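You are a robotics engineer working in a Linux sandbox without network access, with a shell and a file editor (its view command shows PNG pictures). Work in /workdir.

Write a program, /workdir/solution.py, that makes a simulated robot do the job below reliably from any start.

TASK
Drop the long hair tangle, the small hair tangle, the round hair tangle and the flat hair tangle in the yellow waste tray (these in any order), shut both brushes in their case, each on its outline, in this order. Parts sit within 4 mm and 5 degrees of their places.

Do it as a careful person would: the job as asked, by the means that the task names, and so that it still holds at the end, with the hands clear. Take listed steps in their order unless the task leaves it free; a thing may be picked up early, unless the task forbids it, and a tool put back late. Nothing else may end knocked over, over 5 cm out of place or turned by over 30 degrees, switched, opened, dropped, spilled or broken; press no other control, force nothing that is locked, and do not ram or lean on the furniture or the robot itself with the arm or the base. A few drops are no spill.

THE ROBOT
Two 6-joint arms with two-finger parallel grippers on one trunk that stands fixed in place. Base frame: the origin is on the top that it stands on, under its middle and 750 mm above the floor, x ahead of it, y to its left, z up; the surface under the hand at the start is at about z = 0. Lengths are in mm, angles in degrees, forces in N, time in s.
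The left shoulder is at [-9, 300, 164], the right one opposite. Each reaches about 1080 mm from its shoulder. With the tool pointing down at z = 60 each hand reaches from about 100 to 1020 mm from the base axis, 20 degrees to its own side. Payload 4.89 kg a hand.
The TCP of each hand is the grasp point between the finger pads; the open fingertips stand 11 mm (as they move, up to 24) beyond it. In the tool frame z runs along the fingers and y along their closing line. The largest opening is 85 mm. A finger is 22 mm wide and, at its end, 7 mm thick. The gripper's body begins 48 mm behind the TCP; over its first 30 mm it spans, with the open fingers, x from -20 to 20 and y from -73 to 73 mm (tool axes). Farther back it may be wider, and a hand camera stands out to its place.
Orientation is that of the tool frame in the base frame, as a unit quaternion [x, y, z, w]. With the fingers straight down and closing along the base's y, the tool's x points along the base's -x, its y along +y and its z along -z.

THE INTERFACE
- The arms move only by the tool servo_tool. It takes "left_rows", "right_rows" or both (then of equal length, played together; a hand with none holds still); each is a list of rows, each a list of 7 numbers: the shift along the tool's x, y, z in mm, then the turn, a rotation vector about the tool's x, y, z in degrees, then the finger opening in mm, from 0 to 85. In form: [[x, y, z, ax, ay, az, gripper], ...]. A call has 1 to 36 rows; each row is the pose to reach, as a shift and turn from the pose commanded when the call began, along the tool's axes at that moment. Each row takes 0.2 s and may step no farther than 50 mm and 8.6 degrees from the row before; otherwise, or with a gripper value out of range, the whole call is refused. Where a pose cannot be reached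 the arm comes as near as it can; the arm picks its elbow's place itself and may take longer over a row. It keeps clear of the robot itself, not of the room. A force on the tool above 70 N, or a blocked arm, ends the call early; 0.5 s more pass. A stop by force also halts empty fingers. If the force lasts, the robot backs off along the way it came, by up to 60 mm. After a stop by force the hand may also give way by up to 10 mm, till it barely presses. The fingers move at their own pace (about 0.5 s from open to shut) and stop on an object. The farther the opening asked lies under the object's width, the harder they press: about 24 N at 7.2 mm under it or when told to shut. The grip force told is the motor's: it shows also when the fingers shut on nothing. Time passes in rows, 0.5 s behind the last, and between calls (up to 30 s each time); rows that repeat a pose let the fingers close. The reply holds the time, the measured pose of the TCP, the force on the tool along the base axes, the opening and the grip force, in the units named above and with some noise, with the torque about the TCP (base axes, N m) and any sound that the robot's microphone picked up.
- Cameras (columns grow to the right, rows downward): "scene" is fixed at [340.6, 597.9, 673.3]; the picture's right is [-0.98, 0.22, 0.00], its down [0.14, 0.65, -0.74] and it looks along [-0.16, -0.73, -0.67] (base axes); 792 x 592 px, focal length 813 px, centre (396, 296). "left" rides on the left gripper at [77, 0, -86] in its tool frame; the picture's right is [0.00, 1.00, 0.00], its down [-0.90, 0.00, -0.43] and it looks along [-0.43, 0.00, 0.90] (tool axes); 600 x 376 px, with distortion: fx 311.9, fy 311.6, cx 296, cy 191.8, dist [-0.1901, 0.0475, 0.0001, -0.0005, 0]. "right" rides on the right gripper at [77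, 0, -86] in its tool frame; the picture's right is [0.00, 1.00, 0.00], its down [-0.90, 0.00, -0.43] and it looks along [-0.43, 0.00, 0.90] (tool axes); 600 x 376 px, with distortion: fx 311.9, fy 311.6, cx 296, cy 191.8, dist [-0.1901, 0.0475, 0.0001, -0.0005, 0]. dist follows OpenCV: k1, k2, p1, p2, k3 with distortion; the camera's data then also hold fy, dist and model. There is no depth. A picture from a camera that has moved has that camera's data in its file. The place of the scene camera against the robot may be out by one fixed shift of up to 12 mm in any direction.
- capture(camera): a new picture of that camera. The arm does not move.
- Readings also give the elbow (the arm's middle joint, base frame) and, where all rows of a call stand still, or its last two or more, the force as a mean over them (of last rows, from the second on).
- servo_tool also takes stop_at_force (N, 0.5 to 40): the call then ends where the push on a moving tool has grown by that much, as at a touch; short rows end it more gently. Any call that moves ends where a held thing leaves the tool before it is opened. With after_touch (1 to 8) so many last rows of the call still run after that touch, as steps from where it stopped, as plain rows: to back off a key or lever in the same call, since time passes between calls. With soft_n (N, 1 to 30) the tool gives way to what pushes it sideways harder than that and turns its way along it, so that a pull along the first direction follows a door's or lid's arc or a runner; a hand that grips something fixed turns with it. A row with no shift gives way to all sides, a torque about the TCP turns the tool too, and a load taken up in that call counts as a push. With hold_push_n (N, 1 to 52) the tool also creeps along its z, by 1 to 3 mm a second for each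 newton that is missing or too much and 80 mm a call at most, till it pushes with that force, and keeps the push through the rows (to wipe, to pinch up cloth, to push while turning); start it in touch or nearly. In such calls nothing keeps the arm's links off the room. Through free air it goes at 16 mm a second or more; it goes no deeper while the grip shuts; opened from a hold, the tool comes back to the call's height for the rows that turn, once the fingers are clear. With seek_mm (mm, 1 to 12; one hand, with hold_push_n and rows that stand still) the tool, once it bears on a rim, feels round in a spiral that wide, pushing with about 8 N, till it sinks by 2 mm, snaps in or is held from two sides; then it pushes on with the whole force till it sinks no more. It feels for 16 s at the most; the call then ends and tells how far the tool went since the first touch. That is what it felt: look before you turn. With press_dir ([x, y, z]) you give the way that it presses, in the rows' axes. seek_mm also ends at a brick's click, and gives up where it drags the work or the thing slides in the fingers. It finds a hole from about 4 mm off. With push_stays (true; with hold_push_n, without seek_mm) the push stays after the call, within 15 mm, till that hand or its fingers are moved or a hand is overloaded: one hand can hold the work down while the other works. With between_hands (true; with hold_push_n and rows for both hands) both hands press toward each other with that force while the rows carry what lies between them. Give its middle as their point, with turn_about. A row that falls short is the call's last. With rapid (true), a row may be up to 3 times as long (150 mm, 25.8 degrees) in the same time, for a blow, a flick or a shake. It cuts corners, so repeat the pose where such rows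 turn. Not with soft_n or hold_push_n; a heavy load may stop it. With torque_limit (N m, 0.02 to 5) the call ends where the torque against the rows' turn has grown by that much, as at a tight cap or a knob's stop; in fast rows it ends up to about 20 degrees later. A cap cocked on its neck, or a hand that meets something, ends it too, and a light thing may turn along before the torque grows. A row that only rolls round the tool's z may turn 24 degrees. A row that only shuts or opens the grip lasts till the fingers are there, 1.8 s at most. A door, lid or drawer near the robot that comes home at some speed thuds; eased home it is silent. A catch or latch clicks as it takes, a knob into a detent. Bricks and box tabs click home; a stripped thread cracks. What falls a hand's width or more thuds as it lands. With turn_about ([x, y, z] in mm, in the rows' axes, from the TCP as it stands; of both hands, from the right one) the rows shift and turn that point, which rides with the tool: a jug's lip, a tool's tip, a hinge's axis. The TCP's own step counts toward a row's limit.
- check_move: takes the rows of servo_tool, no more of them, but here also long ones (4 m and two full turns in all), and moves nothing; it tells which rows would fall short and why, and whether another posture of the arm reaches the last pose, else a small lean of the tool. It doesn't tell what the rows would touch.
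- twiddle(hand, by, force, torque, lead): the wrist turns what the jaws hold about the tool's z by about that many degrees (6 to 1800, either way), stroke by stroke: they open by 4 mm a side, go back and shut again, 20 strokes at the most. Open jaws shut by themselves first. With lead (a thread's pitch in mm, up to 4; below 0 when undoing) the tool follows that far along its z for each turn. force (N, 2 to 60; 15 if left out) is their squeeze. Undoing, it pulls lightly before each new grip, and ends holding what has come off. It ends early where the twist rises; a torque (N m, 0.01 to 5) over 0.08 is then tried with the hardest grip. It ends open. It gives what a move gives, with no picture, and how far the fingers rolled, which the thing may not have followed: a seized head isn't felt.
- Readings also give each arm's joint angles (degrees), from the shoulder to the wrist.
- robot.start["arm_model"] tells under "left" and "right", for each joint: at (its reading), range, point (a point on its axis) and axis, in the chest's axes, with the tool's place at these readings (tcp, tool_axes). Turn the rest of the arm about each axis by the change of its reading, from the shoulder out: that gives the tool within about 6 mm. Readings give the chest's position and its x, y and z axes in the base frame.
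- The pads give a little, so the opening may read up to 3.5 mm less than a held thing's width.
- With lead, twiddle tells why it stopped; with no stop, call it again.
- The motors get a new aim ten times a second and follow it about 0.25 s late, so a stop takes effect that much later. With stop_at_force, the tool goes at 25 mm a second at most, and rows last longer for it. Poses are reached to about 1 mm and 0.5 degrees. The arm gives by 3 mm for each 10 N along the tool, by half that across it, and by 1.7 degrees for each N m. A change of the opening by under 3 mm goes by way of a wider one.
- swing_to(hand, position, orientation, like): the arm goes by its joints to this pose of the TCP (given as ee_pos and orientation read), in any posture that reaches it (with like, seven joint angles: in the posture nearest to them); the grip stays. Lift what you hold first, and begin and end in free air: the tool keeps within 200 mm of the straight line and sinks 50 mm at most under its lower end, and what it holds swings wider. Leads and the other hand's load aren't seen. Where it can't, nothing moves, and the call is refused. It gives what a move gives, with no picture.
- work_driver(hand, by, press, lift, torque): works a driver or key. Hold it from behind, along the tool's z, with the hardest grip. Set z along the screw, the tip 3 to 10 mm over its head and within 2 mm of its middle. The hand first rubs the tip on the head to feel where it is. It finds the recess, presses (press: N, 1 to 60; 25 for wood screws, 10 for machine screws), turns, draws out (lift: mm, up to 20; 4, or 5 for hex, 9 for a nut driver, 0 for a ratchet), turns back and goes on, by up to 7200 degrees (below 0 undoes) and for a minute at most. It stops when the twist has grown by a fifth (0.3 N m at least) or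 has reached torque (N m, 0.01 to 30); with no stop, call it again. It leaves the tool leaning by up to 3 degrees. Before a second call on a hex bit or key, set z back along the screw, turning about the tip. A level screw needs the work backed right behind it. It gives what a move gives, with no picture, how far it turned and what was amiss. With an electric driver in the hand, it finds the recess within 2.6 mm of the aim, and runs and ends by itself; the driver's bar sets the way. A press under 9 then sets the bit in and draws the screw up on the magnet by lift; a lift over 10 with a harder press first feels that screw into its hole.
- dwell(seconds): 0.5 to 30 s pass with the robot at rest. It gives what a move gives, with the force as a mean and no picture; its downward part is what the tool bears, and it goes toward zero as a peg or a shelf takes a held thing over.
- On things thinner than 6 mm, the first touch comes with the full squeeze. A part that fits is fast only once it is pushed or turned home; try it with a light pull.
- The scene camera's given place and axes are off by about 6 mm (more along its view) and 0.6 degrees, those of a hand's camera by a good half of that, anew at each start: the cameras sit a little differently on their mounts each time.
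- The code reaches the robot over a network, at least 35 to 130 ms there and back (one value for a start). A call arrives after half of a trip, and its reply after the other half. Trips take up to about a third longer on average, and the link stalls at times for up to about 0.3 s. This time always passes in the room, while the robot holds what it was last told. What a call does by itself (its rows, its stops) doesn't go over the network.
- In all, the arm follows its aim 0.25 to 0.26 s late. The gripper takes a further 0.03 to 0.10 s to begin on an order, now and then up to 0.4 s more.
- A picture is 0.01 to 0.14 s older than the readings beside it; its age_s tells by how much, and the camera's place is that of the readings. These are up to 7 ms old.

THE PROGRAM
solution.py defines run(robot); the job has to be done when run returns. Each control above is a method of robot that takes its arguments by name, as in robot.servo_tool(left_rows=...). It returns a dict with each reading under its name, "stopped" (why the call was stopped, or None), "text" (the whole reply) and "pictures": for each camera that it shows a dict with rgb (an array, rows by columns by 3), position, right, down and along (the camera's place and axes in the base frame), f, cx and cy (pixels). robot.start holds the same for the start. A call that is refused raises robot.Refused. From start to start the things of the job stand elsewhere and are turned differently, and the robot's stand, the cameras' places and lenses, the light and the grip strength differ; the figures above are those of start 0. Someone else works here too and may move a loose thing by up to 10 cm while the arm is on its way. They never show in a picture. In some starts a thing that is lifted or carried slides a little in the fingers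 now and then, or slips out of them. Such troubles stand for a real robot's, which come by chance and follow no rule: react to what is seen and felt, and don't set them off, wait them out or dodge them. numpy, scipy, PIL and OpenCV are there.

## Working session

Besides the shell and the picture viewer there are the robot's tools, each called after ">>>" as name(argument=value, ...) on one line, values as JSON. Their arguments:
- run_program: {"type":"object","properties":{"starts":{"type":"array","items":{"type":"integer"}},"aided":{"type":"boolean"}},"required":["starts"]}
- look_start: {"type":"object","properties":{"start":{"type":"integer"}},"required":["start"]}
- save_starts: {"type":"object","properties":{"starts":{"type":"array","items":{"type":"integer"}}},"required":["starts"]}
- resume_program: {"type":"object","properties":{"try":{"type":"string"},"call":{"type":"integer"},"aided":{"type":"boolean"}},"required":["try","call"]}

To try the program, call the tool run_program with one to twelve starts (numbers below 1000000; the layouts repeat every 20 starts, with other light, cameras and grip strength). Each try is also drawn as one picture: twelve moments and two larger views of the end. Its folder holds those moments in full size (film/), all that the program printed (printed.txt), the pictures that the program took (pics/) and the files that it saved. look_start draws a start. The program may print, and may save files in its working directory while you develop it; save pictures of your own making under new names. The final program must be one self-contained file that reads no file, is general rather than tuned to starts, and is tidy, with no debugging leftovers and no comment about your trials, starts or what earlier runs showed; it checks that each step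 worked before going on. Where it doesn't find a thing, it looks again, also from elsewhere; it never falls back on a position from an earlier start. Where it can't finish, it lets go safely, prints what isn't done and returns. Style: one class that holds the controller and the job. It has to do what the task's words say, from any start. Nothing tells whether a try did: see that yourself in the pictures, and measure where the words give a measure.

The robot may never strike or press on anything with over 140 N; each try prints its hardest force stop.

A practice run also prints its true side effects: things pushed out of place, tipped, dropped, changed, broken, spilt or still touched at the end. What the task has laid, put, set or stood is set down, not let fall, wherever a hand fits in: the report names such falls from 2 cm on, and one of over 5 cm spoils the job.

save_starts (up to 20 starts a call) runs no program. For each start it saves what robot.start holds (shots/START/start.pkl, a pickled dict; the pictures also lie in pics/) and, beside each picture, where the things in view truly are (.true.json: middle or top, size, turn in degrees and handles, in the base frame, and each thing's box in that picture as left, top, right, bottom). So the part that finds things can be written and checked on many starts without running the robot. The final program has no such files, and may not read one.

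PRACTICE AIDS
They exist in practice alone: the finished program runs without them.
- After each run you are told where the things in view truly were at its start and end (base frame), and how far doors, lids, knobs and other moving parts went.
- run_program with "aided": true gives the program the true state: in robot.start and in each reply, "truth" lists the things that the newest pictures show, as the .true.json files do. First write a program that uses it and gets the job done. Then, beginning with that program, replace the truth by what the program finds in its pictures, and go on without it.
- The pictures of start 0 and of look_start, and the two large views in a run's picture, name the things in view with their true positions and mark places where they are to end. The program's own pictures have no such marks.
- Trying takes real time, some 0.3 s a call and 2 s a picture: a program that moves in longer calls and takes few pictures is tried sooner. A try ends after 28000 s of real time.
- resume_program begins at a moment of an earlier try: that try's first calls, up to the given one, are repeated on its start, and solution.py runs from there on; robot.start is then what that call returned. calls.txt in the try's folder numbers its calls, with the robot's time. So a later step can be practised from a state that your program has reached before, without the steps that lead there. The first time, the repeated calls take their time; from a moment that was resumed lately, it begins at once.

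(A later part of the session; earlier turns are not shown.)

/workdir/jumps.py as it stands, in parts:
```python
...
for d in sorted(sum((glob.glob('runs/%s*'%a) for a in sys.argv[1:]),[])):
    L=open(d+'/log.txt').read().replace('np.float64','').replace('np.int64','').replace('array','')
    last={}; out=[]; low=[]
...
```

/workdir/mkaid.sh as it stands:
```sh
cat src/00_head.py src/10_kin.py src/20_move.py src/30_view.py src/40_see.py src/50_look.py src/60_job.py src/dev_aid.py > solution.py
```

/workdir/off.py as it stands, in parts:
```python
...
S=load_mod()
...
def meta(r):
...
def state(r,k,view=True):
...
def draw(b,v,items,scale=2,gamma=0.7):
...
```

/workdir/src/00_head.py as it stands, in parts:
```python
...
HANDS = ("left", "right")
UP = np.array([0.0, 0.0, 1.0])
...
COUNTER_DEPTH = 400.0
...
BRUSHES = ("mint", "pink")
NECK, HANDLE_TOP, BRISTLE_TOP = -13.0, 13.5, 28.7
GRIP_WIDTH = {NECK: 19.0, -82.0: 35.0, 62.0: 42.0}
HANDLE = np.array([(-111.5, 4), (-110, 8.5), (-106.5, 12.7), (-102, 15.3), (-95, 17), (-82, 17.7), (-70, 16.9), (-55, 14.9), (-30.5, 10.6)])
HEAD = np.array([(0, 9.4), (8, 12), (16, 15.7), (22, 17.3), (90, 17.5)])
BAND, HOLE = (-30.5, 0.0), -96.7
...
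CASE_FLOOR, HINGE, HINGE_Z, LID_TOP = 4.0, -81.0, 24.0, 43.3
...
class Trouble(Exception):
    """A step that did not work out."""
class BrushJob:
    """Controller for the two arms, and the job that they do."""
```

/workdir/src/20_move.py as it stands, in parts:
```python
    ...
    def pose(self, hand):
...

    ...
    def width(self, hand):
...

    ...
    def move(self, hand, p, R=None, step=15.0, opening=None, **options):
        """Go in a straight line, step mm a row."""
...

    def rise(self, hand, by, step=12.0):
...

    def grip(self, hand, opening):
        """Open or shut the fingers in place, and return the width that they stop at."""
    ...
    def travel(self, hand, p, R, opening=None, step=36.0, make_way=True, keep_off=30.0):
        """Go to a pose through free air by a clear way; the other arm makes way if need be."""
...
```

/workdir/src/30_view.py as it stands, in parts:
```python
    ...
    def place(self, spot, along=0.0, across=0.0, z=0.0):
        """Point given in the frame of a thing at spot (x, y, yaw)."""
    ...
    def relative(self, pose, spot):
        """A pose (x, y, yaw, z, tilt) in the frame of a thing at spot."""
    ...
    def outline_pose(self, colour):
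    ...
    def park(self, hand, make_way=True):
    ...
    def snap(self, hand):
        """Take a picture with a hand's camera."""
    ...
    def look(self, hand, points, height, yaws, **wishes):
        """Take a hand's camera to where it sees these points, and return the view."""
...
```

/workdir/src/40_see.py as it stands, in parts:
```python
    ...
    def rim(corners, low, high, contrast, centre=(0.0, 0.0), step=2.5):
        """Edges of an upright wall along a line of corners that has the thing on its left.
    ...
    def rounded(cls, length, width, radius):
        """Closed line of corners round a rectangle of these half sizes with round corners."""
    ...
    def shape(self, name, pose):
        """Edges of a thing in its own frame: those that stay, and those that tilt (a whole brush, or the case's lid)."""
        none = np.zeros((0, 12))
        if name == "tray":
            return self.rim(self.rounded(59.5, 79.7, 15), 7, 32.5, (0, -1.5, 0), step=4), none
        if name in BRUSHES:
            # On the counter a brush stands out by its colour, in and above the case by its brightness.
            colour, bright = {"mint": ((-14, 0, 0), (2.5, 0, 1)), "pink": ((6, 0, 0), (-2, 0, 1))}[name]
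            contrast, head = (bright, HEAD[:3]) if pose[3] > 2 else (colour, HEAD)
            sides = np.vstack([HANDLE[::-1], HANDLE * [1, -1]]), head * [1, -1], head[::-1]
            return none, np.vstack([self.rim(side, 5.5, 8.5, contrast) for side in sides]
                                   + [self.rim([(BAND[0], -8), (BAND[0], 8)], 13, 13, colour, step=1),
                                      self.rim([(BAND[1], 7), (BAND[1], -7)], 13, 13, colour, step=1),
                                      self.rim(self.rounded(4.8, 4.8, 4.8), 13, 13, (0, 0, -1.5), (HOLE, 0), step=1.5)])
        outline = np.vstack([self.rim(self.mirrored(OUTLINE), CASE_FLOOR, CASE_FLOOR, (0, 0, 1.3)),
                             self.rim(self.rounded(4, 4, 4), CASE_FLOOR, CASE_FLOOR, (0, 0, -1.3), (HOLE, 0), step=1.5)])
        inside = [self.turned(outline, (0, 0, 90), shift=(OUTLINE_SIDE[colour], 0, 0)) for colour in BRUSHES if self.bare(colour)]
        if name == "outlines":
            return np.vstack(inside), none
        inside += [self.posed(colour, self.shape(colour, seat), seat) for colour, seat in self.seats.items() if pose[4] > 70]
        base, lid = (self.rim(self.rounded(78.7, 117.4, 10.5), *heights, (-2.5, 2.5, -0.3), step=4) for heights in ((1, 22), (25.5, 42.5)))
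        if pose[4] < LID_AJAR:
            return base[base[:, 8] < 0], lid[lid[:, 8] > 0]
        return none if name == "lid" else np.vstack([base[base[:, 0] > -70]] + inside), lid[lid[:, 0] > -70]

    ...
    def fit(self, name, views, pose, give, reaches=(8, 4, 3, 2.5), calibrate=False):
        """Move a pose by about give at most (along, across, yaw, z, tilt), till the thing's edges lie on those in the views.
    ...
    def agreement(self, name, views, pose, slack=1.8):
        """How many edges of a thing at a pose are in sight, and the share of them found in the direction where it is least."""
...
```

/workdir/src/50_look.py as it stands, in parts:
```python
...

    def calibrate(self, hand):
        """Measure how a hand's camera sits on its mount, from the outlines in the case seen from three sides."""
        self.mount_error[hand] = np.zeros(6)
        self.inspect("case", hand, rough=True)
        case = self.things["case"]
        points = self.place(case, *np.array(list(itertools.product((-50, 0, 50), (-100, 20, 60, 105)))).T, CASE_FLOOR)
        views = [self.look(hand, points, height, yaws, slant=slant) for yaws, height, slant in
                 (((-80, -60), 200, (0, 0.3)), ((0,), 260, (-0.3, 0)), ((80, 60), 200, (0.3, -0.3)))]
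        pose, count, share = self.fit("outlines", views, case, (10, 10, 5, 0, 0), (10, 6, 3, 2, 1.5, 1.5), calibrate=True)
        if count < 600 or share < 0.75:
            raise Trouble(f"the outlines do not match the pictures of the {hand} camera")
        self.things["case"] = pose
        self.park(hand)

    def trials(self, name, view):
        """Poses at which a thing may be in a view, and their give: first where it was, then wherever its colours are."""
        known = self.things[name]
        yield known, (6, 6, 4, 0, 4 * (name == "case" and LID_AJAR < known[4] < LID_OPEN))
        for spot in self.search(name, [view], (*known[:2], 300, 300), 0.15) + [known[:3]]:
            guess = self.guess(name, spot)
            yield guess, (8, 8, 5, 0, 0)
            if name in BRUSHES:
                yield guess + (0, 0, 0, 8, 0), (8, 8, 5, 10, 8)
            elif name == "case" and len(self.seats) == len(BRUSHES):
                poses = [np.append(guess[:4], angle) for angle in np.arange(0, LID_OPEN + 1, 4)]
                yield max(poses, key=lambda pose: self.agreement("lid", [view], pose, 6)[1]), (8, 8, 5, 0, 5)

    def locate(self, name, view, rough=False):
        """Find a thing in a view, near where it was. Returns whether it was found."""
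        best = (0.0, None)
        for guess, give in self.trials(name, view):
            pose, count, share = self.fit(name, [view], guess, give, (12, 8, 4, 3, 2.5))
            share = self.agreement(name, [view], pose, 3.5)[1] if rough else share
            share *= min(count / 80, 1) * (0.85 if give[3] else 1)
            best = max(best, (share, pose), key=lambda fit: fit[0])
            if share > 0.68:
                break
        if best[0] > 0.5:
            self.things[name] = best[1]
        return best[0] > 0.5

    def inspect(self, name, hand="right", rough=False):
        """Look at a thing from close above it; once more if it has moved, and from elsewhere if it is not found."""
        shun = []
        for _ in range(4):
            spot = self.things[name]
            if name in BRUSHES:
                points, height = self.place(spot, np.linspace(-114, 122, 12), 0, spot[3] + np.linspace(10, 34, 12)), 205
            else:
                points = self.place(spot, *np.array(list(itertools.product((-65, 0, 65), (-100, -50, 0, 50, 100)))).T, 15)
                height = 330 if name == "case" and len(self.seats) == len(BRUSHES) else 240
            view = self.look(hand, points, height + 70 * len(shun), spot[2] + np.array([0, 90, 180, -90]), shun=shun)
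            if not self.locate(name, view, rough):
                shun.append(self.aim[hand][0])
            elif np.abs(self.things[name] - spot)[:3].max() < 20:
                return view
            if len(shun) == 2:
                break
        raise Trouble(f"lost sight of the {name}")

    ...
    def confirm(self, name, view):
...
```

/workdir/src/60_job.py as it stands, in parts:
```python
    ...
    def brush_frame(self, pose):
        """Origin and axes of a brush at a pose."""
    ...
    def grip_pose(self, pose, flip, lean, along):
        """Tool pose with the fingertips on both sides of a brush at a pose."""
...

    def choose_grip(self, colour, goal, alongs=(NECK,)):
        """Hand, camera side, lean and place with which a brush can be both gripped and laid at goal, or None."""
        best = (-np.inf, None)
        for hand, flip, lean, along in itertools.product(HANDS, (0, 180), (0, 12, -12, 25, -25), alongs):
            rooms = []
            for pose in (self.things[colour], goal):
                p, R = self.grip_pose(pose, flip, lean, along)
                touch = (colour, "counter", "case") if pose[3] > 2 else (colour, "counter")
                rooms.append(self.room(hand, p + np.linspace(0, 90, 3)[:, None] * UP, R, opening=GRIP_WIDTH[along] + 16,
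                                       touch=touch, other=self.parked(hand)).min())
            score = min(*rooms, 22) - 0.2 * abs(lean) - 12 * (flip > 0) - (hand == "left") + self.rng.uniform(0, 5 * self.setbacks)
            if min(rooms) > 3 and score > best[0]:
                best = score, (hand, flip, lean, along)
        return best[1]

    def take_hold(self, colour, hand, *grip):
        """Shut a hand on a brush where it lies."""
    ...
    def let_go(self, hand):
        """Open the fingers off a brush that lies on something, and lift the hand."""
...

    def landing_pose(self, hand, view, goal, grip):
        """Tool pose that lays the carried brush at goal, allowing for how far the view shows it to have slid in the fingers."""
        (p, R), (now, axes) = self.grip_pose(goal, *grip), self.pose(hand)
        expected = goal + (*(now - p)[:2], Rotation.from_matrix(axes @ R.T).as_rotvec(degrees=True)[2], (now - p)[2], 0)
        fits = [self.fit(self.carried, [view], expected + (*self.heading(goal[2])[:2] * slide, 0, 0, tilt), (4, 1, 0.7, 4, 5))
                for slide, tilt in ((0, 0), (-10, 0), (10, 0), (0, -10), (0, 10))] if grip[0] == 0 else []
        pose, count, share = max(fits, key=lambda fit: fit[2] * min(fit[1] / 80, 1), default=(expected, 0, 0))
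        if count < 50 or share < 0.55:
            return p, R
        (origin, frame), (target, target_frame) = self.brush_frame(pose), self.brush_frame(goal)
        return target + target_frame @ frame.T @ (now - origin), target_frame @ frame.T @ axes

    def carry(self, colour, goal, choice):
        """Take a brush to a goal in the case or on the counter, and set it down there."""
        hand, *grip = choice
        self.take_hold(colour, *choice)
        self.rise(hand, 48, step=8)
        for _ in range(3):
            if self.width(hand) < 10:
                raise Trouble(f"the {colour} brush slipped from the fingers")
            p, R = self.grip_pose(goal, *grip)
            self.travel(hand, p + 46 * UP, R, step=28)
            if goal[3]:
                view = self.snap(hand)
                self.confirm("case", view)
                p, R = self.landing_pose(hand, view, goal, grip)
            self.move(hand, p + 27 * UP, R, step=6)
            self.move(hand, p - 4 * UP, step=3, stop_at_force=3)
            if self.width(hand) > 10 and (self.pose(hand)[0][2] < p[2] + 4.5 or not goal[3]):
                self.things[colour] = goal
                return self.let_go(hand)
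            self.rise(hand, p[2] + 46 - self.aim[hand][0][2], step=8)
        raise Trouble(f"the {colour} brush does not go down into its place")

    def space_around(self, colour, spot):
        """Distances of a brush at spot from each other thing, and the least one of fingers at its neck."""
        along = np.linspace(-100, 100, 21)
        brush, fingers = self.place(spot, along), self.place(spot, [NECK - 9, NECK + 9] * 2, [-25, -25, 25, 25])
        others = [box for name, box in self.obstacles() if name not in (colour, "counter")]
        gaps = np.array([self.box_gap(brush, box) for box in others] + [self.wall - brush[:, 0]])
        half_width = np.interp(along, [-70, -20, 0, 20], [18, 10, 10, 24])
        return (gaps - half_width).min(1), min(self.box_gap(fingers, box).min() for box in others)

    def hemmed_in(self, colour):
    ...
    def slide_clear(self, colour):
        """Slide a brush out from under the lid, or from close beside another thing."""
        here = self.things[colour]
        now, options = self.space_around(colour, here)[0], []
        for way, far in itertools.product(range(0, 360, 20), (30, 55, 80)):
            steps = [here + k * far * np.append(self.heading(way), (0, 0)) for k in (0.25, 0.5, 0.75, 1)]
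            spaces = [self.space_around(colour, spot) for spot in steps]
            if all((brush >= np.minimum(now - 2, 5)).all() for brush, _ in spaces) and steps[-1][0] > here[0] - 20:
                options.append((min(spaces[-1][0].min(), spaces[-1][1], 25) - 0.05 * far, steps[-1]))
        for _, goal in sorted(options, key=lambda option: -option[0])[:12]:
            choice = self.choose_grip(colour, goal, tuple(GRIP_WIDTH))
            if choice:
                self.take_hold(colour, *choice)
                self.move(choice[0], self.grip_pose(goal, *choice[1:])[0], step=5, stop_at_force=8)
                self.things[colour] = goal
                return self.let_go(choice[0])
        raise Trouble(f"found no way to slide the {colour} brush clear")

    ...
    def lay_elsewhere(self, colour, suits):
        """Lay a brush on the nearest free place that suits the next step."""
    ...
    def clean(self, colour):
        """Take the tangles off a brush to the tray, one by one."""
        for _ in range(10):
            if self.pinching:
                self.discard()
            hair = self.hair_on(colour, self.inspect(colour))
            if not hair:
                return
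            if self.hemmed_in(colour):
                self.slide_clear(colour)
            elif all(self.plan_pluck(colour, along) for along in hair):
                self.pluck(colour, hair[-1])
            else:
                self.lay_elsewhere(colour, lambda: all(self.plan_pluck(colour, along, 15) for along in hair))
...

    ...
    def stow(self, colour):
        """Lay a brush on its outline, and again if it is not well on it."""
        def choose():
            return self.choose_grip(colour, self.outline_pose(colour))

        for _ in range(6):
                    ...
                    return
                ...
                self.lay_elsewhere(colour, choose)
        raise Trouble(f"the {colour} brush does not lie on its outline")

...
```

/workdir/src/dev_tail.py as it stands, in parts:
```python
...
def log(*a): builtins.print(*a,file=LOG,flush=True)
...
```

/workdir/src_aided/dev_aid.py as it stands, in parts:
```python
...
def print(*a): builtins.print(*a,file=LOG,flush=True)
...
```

```bash
cd /workdir && for d in runs/019* runs/020*; do sed 's/np.float64//g; s/array//g; s/np.int64//g' $d/log.txt | awk -v d=${d#runs/} '/pic /{pic=$0} /fit /{n=split($0,a,"("); v=a[n]+0; if(v<0.66){low=1; print d,pic,$0; next}} /agree/{if(low) print "      ",$0} {low=0}' | sed 's/  */ /g; s/\(0\.[0-9][0-9]\)[0-9]*/\1/g'; done
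```

```text
019_start21 pic 7 right calibrate/inspect fit case -> (([ 455.97, -196.99, -48.95, 0. , 176. ]), 652, (0.44))
 agree (651, (0.62))
019_start21 pic 7 right calibrate/inspect fit case -> (([ 455.96, -197. , -48.95, 0. , 176. ]), 652, (0.44))
 agree (651, (0.62))
019_start21 pic 7 right calibrate/inspect fit case -> (([ 455.96, -197. , -48.95, 0. , 176. ]), 652, (0.44))
 agree (651, (0.62))
019_start22 pic 3 left calibrate/inspect fit case -> (([295.18, 73.03, -74.6 , 0. , 176. ]), 653, (0.53))
 agree (652, (0.94))
019_start22 pic 31 right stow/carry/take_hold fit mint -> (([ 176.38, -109.95, -11.13, 0. , 0. ]), 199, (0.57))
 agree (199, (0.82))
019_start23 pic 7 right calibrate/inspect fit case -> (([328.98, 11.04, -7.77, 0. , 176. ]), 647, (0.49))
 agree (646, (0.81))
019_start23 pic 33 right stow/inspect fit case -> (([329.46, 6.9 , -8.03, 0. , 176. ]), 254, (0.57))
019_start23 pic 33 right stow/inspect fit case -> (([329.46, 6.89, -8.01, 0. , 176. ]), 254, (0.54))
019_start23 pic 33 right stow/inspect fit case -> (([329.46, 6.9 , -8.02, 0. , 176. ]), 254, (0.54))
020_start1004 pic 12 right clean/lay_elsewhere/carry/take_hold fit mint -> (([ 264.84, -382.03, -19.83, 3.26, 1.02]), 139, (0.53))
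 agree (139, (0.55))
020_start1004 pic 37 right stow/inspect fit case -> (([ 368.37, -174.86, -75.59, 0. , 176. ]), 254, (0.60))
020_start1004 pic 37 right stow/inspect fit case -> (([ 368.38, -174.85, -75.59, 0. , 176. ]), 254, (0.60))
020_start1004 pic 37 right stow/inspect fit case -> (([ 368.38, -174.85, -75.59, 0. , 176. ]), 254, (0.60))
020_start1005 pic 7 right calibrate/inspect fit case -> (([ 283.22, -181.72, -27.63, 0. , 176. ]), 652, (0.57))
 agree (650, (0.87))
020_start1005 pic 33 right stow/carry/take_hold fit mint -> (([ 352.54, -397.35, 9.37, 0. , 0. ]), 199, (0.65))
 agree (199, (0.78))
020_start1008 pic 11 right clean/inspect fit mint -> (([ 267.61, -340.2 , 8.06, 0. , 0. ]), 199, (0.59))
020_start1008 pic 11 right clean/inspect fit mint -> (([ 267.61, -340.2 , 8.07, 0. , 0. ]), 199, (0.59))
020_start1009 pic 7 right calibrate/inspect fit case -> (([ 379.58, 32.22, -150.83, 0. , 176. ]), 654, (0.49))
 agree (654, (0.55))
020_start1009 pic 7 right calibrate/inspect fit case -> (([ 379.59, 32.21, -150.82, 0. , 176. ]), 654, (0.49))
 agree (654, (0.55))
020_start1009 pic 7 right calibrate/inspect fit case -> (([ 379.59, 32.22, -150.82, 0. , 176. ]), 654, (0.49))
 agree (654, (0.55))
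020_start1009 pic 31 right stow/carry/take_hold fit mint -> (([ 253.72, -159.81, 5.01, 0. , 0. ]), 161, (0.62))
 agree (156, (0.71))
020_start1010 pic 3 left calibrate/inspect fit case -> (([333.31, 135.73, 149.76, 0. , 176. ]), 646, (0.57))
 agree (645, (0.64))
020_start1010 pic 3 left calibrate/inspect fit case -> (([333.32, 135.75, 149.75, 0. , 176. ]), 646, (0.57))
 agree (645, (0.64))
020_start1010 pic 3 left calibrate/inspect fit case -> (([333.32, 135.74, 149.75, 0. , 176. ]), 646, (0.58))
 agree (645, (0.64))
020_start1011 pic 3 left calibrate/inspect fit case -> (([ 326.03, -190.33, -146.61, 0. , 176. ]), 651, (0.59))
 agree (651, (0.92))
020_start1011 pic 11 right clean/inspect fit mint -> (([ 291.09, -429.74, 3.96, 0. , 0. ]), 199, (0.54))
020_start1011 pic 11 right clean/inspect fit mint -> (([ 291.08, -429.68, 3.96, 0. , 0. ]), 199, (0.52))
```

```bash
cd /workdir && sed 's/np.float64//g; s/array//g; s/np.int64//g' runs/020_start1004/log.txt | sed -n '/inspect mint/,/pluck/p' | head -24 | cut -c1-200; cat > t.py <<'EOF'
from off import *
ims=[]
for r,k,p in (('020_start1004',11,(261,-381,-20,0,0)),('020_start1008',11,(267.61, -340.2 , 8.06, 0. , 0.)),('020_start1011',11,(291.09, -429.74, 3.96, 0. , 0.))):
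    b,v=state(r,k); p,c,s=b.fit('mint',[v],np.array(p,float),(6,6,4,0,0)); print(p,c,s)
    ims.append(draw(b,v,[('mint',p)],scale=2))
b,v=state('019_start23',33); ims.append(draw(b,v,[('case',np.array([329.46, 6.9 , -8.03, 0. , 176. ]))],scale=2))
cv2.imwrite('v/a.png',cv2.resize(np.vstack([np.hstack(ims[:2]),np.hstack(ims[2:])]),None,fx=0.8,fy=0.8,interpolation=cv2.INTER_AREA))
EOF
python t.py
```

```text
66 inspect mint
    pic 11 right clean/inspect
     fit mint -> (([ 262.61, -381.3 ,  -19.35,    0.  ,    0.  ]), 199, (0.6727922507338988))
     search mint -> [((264.0), (-380.0), (-20)), ((148.0), (-308.0), (136))]
     fit mint -> (([ 262.61, -381.3 ,  -19.35,    0.  ,    0.  ]), 199, (0.6727922507338988))
     fit mint -> (([ 262.94, -381.99,  -19.89,    3.26,    1.02]), 139, (0.8339856963871607))
     hair_on mint -> [(39.79850746268657), (75.29591836734686)]
69 lay_elsewhere mint
69 carry mint [ 385. -375.   25.    0.    0.] ('right', 180, -12, -13.0)
    pic 12 right clean/lay_elsewhere/carry/take_hold
     fit mint -> (([ 264.84, -382.03,  -19.83,    3.26,    1.02]), 139, (0.5354184717870205))
     agree (139, (0.5526382135213598))
     unmoved mint -> True
    play clean/lay_elsewhere/carry/take_hold/move right None off [-0.04  0.13  0.72] w 35.0 
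    play clean/lay_elsewhere/carry/move right stopped in row 10 (right hand): the force on the tool changed by as much as was asked; the commanded pose now lies on the row's line, as far along as the 
126 inspect mint
    pic 13 right clean/inspect
     fit mint -> (([ 390.52, -371.63,   25.15,    0.  ,    0.  ]), 199, (0.7653417405471582))
     hair_on mint -> [(39.24999999999997), (78.71727748691103)]
130 pluck mint 78.71727748691103
181 inspect mint
    pic 17 right clean/inspect
     fit mint -> (([ 390.91, -371.63,   24.93,    0.  ,    0.  ]), 199, (0.8186832280779197))
     hair_on mint -> [(38.80281690140842)]
[ 262.61 -381.3   -19.34    0.      0.  ] 199 0.6727922507338988
[ 267.61 -340.22    8.08    0.      0.  ] 199 0.5939732132980747
[ 291.09 -429.68    3.97    0.      0.  ] 199 0.5305746423713592
```

View /workdir/v/a.png

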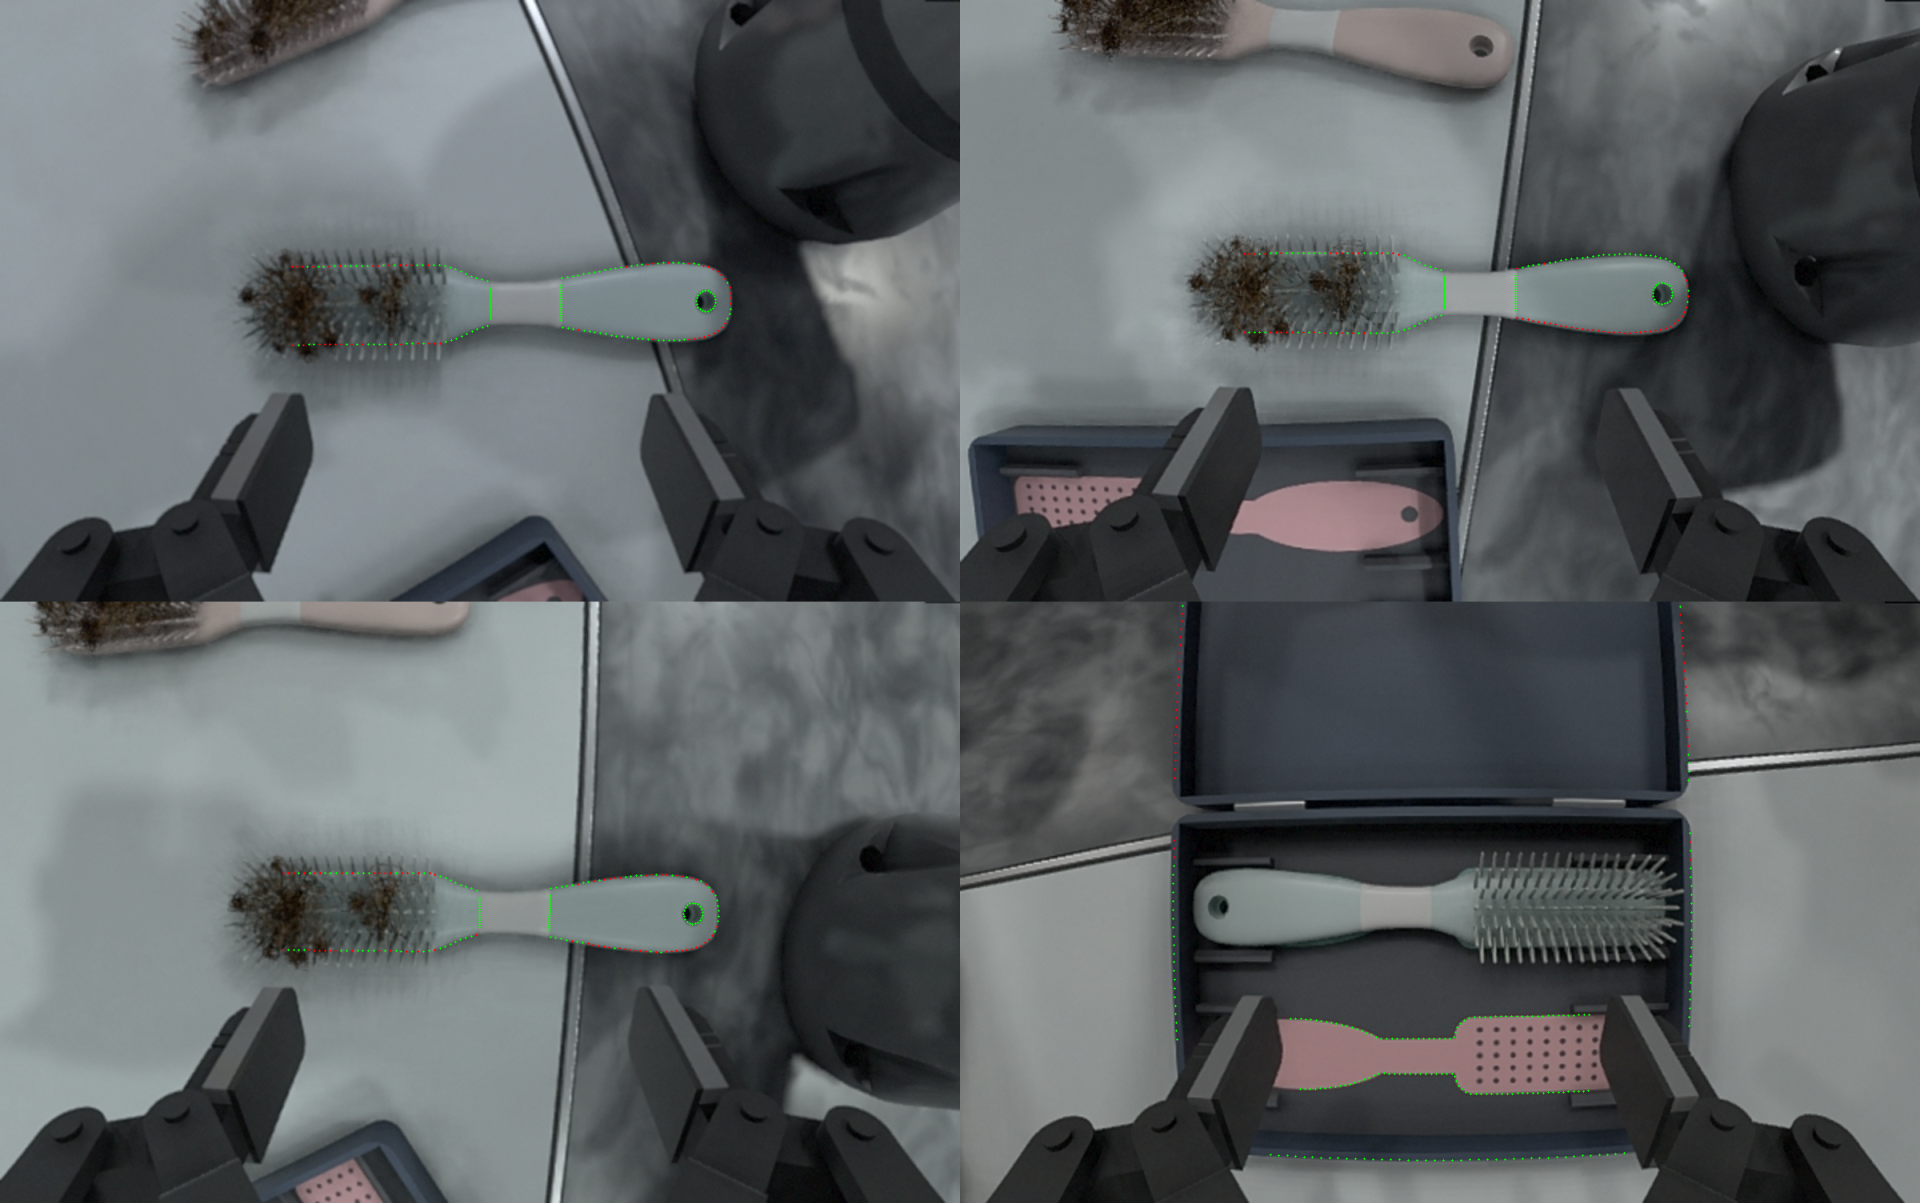

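```bash
cd /workdir && cat > t.py <<'EOF'
from off import *
import re,sys
items=[]
for d in sorted(glob.glob('runs/01[89]*')+glob.glob('runs/020*')):
    L=open(d+'/log.txt').read()
    for k,tag,p in re.findall(r'pic (\d+) \w+ (\S+)\n *fit mint -> \(array\(\[([^\]]*)\]',L):
        p=np.array(p.split(','),float)
        if p[3]<3.5 and p[0]<305: p[3:]=0; items.append((d,int(k),tag,p))
print(len(items))
orig=S.BrushJob.shape
def make(c):
    def shape(self,name,pose):
        a,e=orig(self,name,pose)
        if name=='mint' and pose[3]<=2 and c is not None:
            dark=(self.place(pose,e[:,0],e[:,1])[:,0]<self.wall-400)&(e[:,2]<10)
            e[dark,9:]=c
        return a,e
    return shape
res={}
for d,k,tag,p in items:
    b,v=state(d,k); line=f'{d[5:]} {k} {tag[-12:]}'
    for c in (None,(0,0,1.2),(-4,0,0.9),(-7,0,0.6)):
        S.BrushJob.shape=make(c)
        q,n,s=b.fit('mint',[v],p+(3,-3,2,0,0),(6,6,4,0,0),(12,8,4,3,2.5))
        line+=f' | {b.relative(q,p)[:3].round(1)} {s:.2f}'; res.setdefault(c,[]).append(s)
    print(line)
for c in res: print(c,np.sort(res[c])[:6],np.mean(res[c]))
EOF
python t.py
```

```text
19
018_start20 11 lean/inspect | [-0.  0.  0.] 0.77 | [ 0.2  0.  -0. ] 0.77 | [ 0.1  0.  -0. ] 0.77 | [ 0.1 -0.   0. ] 0.77
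018_start20 15 lean/inspect | [ 0. -0.  0.] 0.83 | [ 0.1 -0.  -0. ] 0.85 | [ 0.1 -0.   0. ] 0.85 | [ 0.1 -0.   0. ] 0.85
018_start20 19 lean/inspect | [0. 0. 0.] 0.89 | [ 0.2  0.  -0. ] 0.86 | [ 0.1 -0.  -0. ] 0.88 | [0.1 0.  0. ] 0.88
018_start20 29 stow/inspect | [ 0. -0. -0.] 0.89 | [ 0.1  0.  -0. ] 0.89 | [ 0.1  0.  -0. ] 0.89 | [ 0.1  0.  -0. ] 0.89
018_start20 31 ry/take_hold | [ 0. -0.  0.] 0.64 | [-0.   0.   0.1] 0.64 | [-0.   0.   0.1] 0.65 | [-0.  0.  0.] 0.65
019_start22 11 lean/inspect | [-0.  -0.1 -0. ] 0.78 | [ 0.  -0.1  0.1] 0.76 | [ 0.  -0.1  0.1] 0.84 | [ 0.  -0.1 -0. ] 0.84
019_start22 15 lean/inspect | [-0.  0.  0.] 0.75 | [0.1 0.  0.1] 0.74 | [ 0.1 -0.   0.1] 0.81 | [ 0.1 -0.   0. ] 0.83
019_start22 19 lean/inspect | [0. 0. 0.] 0.78 | [ 0.  -0.   0.1] 0.78 | [0.1 0.  0.1] 0.83 | [0. 0. 0.] 0.83
019_start22 29 stow/inspect | [0. 0. 0.] 0.76 | [0.1 0.2 0.1] 0.77 | [0.1 0.2 0.1] 0.83 | [ 0.1  0.1 -0. ] 0.83
019_start22 31 ry/take_hold | [-0.  0.  0.] 0.58 | [0.1 1.2 0.5] 0.75 | [0.1 1.2 0.5] 0.76 | [ 0.   0.5 -0. ] 0.70
020_start1004 11 lean/inspect | [ 0. -0.  0.] 0.68 | [-0.   0.1 -0.1] 0.77 | [-0.1  0.1 -0.1] 0.77 | [-0.1  0.1 -0.1] 0.75
020_start1004 12 ry/take_hold | [-1.8  0.5  0.5] 0.81 | [-1.8  0.5  0.5] 0.70 | [-1.8  0.5  0.5] 0.77 | [-1.8  0.5  0.5] 0.81
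020_start1008 11 lean/inspect | [ 0. -0.  0.] 0.59 | [-0.   0.3 -0.3] 0.80 | [-0.1  0.3 -0.3] 0.80 | [-0.   0.2 -0.2] 0.75
020_start1009 11 lean/inspect | [ 0. -0. -0.] 0.74 | [ 0. -0.  0.] 0.72 | [ 0.  0. -0.] 0.75 | [ 0.  0. -0.] 0.75
020_start1009 15 lean/inspect | [0. 0. 0.] 0.80 | [0. 0. 0.] 0.77 | [ 0.   0.1 -0. ] 0.80 | [0.1 0.  0. ] 0.81
020_start1009 19 lean/inspect | [-0. -0.  0.] 0.79 | [ 0.  0. -0.] 0.80 | [ 0.1  0.  -0. ] 0.84 | [ 0.  0. -0.] 0.84
020_start1009 29 stow/inspect | [0. 0. 0.] 0.84 | [ 0. -0. -0.] 0.83 | [ 0. -0. -0.] 0.86 | [ 0. -0. -0.] 0.86
020_start1009 31 ry/take_hold | [-0. -0.  0.] 0.63 | [-0.   0.1 -0.1] 0.68 | [-0.   0.1 -0.1] 0.68 | [ 0.   0.  -0.1] 0.68
020_start1011 11 lean/inspect | [-0.  0.  0.] 0.54 | [ 0.1  0.1 -0.1] 0.75 | [ 0.   0.1 -0.1] 0.76 | [ 0.   0.  -0.1] 0.74
None [0.54 0.58 0.59 0.63 0.64 0.68] 0.7407989240922737
(0, 0, 1.2) [0.64 0.68 0.7  0.72 0.74 0.75] 0.7705738815880838
(-4, 0, 0.9) [0.65 0.68 0.75 0.76 0.76 0.77] 0.796430600976134
(-7, 0, 0.6) [0.65 0.68 0.7  0.74 0.75 0.75] 0.7923979130488844
```

```bash
cd /workdir && cat > t.py <<'EOF'
from off import *
rng=np.random.default_rng(0)
for d in sorted(glob.glob('runs/01[89]*')+glob.glob('runs/020*')):
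    for k0,hand in ((4,'left'),(8,'right')):
        b,_=state(d,k0,False); b.mount_error={h:np.zeros(6) for h in S.HANDS}
        views=[state(d,k)[1] for k in range(k0,k0+3)]
        ref=meta(d)[k0+3]['things']['case']; g0=meta(d)[3]['things']['case']; line=f'{d[5:]} {hand} {b.relative(g0,ref)[:3].round(0)}'
        for n in range(3):
            g=g0+(n>0)*np.array([*rng.choice([-5,5],2),rng.choice([-3,3]),0,0]); b.mount_error[hand]=np.zeros(6)
            p,c,s=b.fit('outlines',views,g,(10,10,5,0,0),(16,10,6,3,2,1.5,1.5),calibrate=True)
            line+=f' | {np.abs(b.relative(p,ref)[:3]).max():.1f} {c} {s:.2f}'
        print(line)
EOF
python t.py
```

```text
018_start20 left [ 0.  2. -1.] | 0.0 1277 0.97 | 0.0 1277 0.97 | 0.0 1277 0.97
018_start20 right [-1.  4. -1.] | 0.0 1303 0.99 | 0.0 1303 0.99 | 0.0 1303 0.99
019_start21 left [-6.  7.  0.] | 0.0 1276 0.98 | 0.0 1276 0.98 | 0.0 1276 0.98
019_start21 right [-5.  6.  1.] | 0.0 1257 0.98 | 0.0 1257 0.98 | 0.0 1257 0.98
019_start22 left [-5.  2. -2.] | 0.0 1304 0.96 | 0.0 1304 0.96 | 0.0 1304 0.96
019_start22 right [-5.  1. -2.] | 0.0 1303 0.94 | 0.0 1303 0.94 | 0.0 1303 0.94
019_start23 left [ 3.  3. -0.] | 0.0 1286 0.98 | 0.0 1286 0.98 | 0.0 1286 0.98
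019_start23 right [ 2.  1. -0.] | 0.0 1281 0.98 | 0.0 1281 0.98 | 0.0 1281 0.98
020_start1004 left [ 1.  6. -1.] | 0.0 1305 0.94 | 0.0 1305 0.94 | 0.0 1305 0.94
020_start1004 right [ 2.  4. -1.] | 0.0 1303 0.96 | 0.0 1303 0.96 | 0.0 1303 0.96
020_start1005 left [ 1.  7. -1.] | 0.0 1245 0.98 | 0.0 1245 0.98 | 0.0 1245 0.98
020_start1005 right [ 2.  8. -1.] | 0.0 1241 0.98 | 0.0 1241 0.98 | 0.0 1241 0.98
020_start1006 left [ 1. -6. -2.] | 0.0 1310 0.98 | 0.0 1310 0.98 | 0.0 1310 0.98
020_start1006 right [ 1. -4. -2.] | 0.0 1314 0.98 | 0.0 1314 0.98 | 0.0 1314 0.98
020_start1007 left [ 2. -4.  0.] | 0.0 1259 0.98 | 0.0 1259 0.98 | 0.0 1259 0.98
020_start1007 right [ 3. -3.  0.] | 0.0 1287 0.99 | 0.0 1287 0.99 | 0.0 1287 0.99
020_start1008 left [-1.  1. -1.] | 0.0 1307 0.93 | 0.0 1307 0.93 | 0.0 1307 0.93
020_start1008 right [-0. -0. -1.] | 0.0 1314 0.97 | 0.0 1314 0.97 | 0.0 1314 0.97
020_start1009 left [-3. -7. -1.] | 0.0 1297 0.98 | 0.0 1297 0.98 | 0.0 1297 0.98
020_start1009 right [-2. -7. -2.] | 0.0 1275 0.98 | 0.0 1275 0.98 | 0.0 1275 0.98
020_start1010 left [-5.  5. -1.] | 0.0 1285 0.98 | 0.0 1285 0.98 | 0.0 1285 0.98
020_start1010 right [-5.  4. -2.] | 0.0 1248 0.97 | 0.0 1248 0.97 | 0.0 1248 0.97
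020_start1011 left [-0.  5. -2.] | 0.0 1313 0.96 | 0.0 1313 0.96 | 0.0 1313 0.96
020_start1011 right [ 1.  4. -2.] | 0.0 1314 0.96 | 0.0 1314 0.96 | 0.0 1314 0.96
```

```bash
cd /workdir && python - <<'EOF'
def sub(p,old,new,cnt=1):
    s=open(p).read(); assert s.count(old)>=1,(p,old[:60]); open(p,'w').write(s.replace(old,new) if cnt==0 else s.replace(old,new,cnt))
def between(p,a,b,new):
    s=open(p).read(); i=s.index(a); j=s.index(b,i); open(p,'w').write(s[:i]+new+s[j:])
between('src/40_see.py','        if name in BRUSHES:\n            # On the counter','        outline = np.vstack','''        if name in BRUSHES:
            # A brush stands out from the counter by its colour, from the dark top before it and from the case by its brightness.
            colour, bright = np.array({"mint": ((-14, 0, 0), (2.5, 0, 1)), "pink": ((6, 0, 0), (-2, 0, 1))}[name])
            contrast, head = (bright, HEAD[:3]) if pose[3] > 2 else (colour, HEAD)
            sides = np.vstack([self.rim(side, 5.5, 8.5, contrast)
                               for side in (np.vstack([HANDLE[::-1], HANDLE * [1, -1]]), head * [1, -1], head[::-1])])
            if pose[3] <= 2:
                sides[self.place(pose, sides[:, 0], sides[:, 1])[:, 0] < self.wall - COUNTER_DEPTH, 9:] = 0.3 * colour + (0, 0, 0.9)
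            return none, np.vstack([sides, self.rim([(BAND[0], -8), (BAND[0], 8)], 13, 13, colour, step=1),
                                    self.rim([(BAND[1], 7), (BAND[1], -7)], 13, 13, colour, step=1),
                                    self.rim(self.rounded(4.8, 4.8, 4.8), 13, 13, (0, 0, -1.5), (HOLE, 0), step=1.5)])
''')
between('src/50_look.py','    def calibrate','    def trials','''    def calibrate(self, hand):
        """Measure how a hand's camera sits on its mount, from the outlines in the case seen from three sides."""
        case = self.things["case"]
        points = self.place(case, *np.array(list(itertools.product((-50, 0, 50), (-100, 20, 60, 105)))).T, CASE_FLOOR)
        views = [self.look(hand, points, height, yaws, slant=slant) for yaws, height, slant in
                 (((-80, -60), 200, (0, 0.3)), ((0,), 260, (-0.3, 0)), ((80, 60), 200, (0.3, -0.3)))]
        pose, count, share = self.fit("outlines", views, case, (10, 10, 5, 0, 0), (16, 10, 6, 3, 2, 1.5, 1.5), calibrate=True)
        if count < 600 or share < 0.8:
            self.mount_error[hand] = np.zeros(6)
            raise Trouble(f"the outlines do not match the pictures of the {hand} camera")
        self.things["case"] = pose
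        self.park(hand)

''')
sub('src/50_look.py','''            if name in BRUSHES:
                yield guess + (0, 0, 0, 8, 0)''','''            if name in BRUSHES and self.space_around(name, guess)[0].min() < 0:
                yield guess + (0, 0, 0, 8, 0)''')
sub('src/50_look.py','def locate(self, name, view, rough=False):','def locate(self, name, view):')
sub('src/50_look.py','            share = self.agreement(name, [view], pose, 3.5)[1] if rough else share\n','')
sub('src/50_look.py','hand="right", rough=False):','hand="right"):')
sub('src/50_look.py','self.locate(name, view, rough)','self.locate(name, view)')
between('src/60_job.py','    def landing_pose','    def space_around','''    def landing_pose(self, hand, view, goal, grip):
        """Tool pose that lays the carried brush at goal, allowing for how the view shows it to sit in the fingers."""
        (p, R), (now, axes) = self.grip_pose(goal, *grip), self.pose(hand)
        expected = goal + (*(now - p)[:2], Rotation.from_matrix(axes @ R.T).as_rotvec(degrees=True)[2], (now - p)[2], 0)
        pose, count, share = self.fit(self.carried, [view], expected, (3, 1, 0.7, 0, 0), (4, 3, 2.5))
        if grip[0] or count < 50 or share < 0.55 or np.abs(pose - expected).max() > 4:
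            return p, R
        (origin, frame), (target, target_frame) = self.brush_frame(pose), self.brush_frame(goal)
        return target + target_frame @ frame.T @ (now - origin), target_frame @ frame.T @ axes

    def carry(self, colour, goal, choice):
        """Take a brush to a goal in the case or on the counter, and set it down there."""
        hand, *grip = choice
        self.take_hold(colour, *choice)
        self.rise(hand, 48, step=8)
        p, R = self.grip_pose(goal, *grip)
        self.check_hold(hand)
        self.travel(hand, p + 46 * UP, R, step=28)
        if goal[3]:
            view = self.snap(hand)
            self.confirm("case", view)
            p, R = self.landing_pose(hand, view, goal, grip)
        self.move(hand, p + 27 * UP, R, step=6, stop_at_force=3) or self.move(hand, p - 4 * UP, step=3, stop_at_force=3)
        self.check_hold(hand)
        if goal[3] and self.pose(hand)[0][2] > p[2] + 9:
            raise Trouble(f"the {colour} brush does not go down into its place")
        self.things[colour] = goal
        self.let_go(hand)

    def check_hold(self, hand):
        if self.width(hand) < 10:
            raise Trouble(f"the {self.carried} brush slipped from the fingers")

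''')
between('src/60_job.py','            if self.hemmed_in(colour):\n                self.slide_clear(colour)\n            elif choose():','        raise Trouble(f"the {colour} brush does not lie','''            choice = choose()
            if self.hemmed_in(colour):
                self.slide_clear(colour)
            elif choice:
                self.inspect("case", choice[0])
                choice = choose(choice[:1])
                if choice:
                    self.carry(colour, self.outline_pose(colour), choice)
            else:
                self.lay_elsewhere(colour, choose)
''')
sub('src/60_job.py','''        def choose():
            return self.choose_grip(colour, self.outline_pose(colour))''','''        def choose(hands=HANDS):
            return self.choose_grip(colour, self.outline_pose(colour), hands)''')
sub('src/60_job.py','def choose_grip(self, colour, goal, alongs=(NECK,)):','def choose_grip(self, colour, goal, hands=HANDS, alongs=(NECK,)):')
sub('src/60_job.py','itertools.product(HANDS, (0, 180), (0, 12','itertools.product(hands, (0, 180), (0, 12')
sub('src/60_job.py','self.choose_grip(colour, goal, tuple(GRIP_WIDTH))','self.choose_grip(colour, goal, alongs=tuple(GRIP_WIDTH))')
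sub('src/60_job.py','''        self.move(hand, p + 27 * UP, R, step=6, stop_at_force=3) or self.move(hand, p - 4 * UP, step=3, stop_at_force=3)
''','''        self.move(hand, p + 32 * UP, R, step=6)
        self.move(hand, p - 4 * UP, step=3, stop_at_force=3)
''')
EOF
sh mkdev.sh && python -c "import solution"
```

```text
(no output)
```

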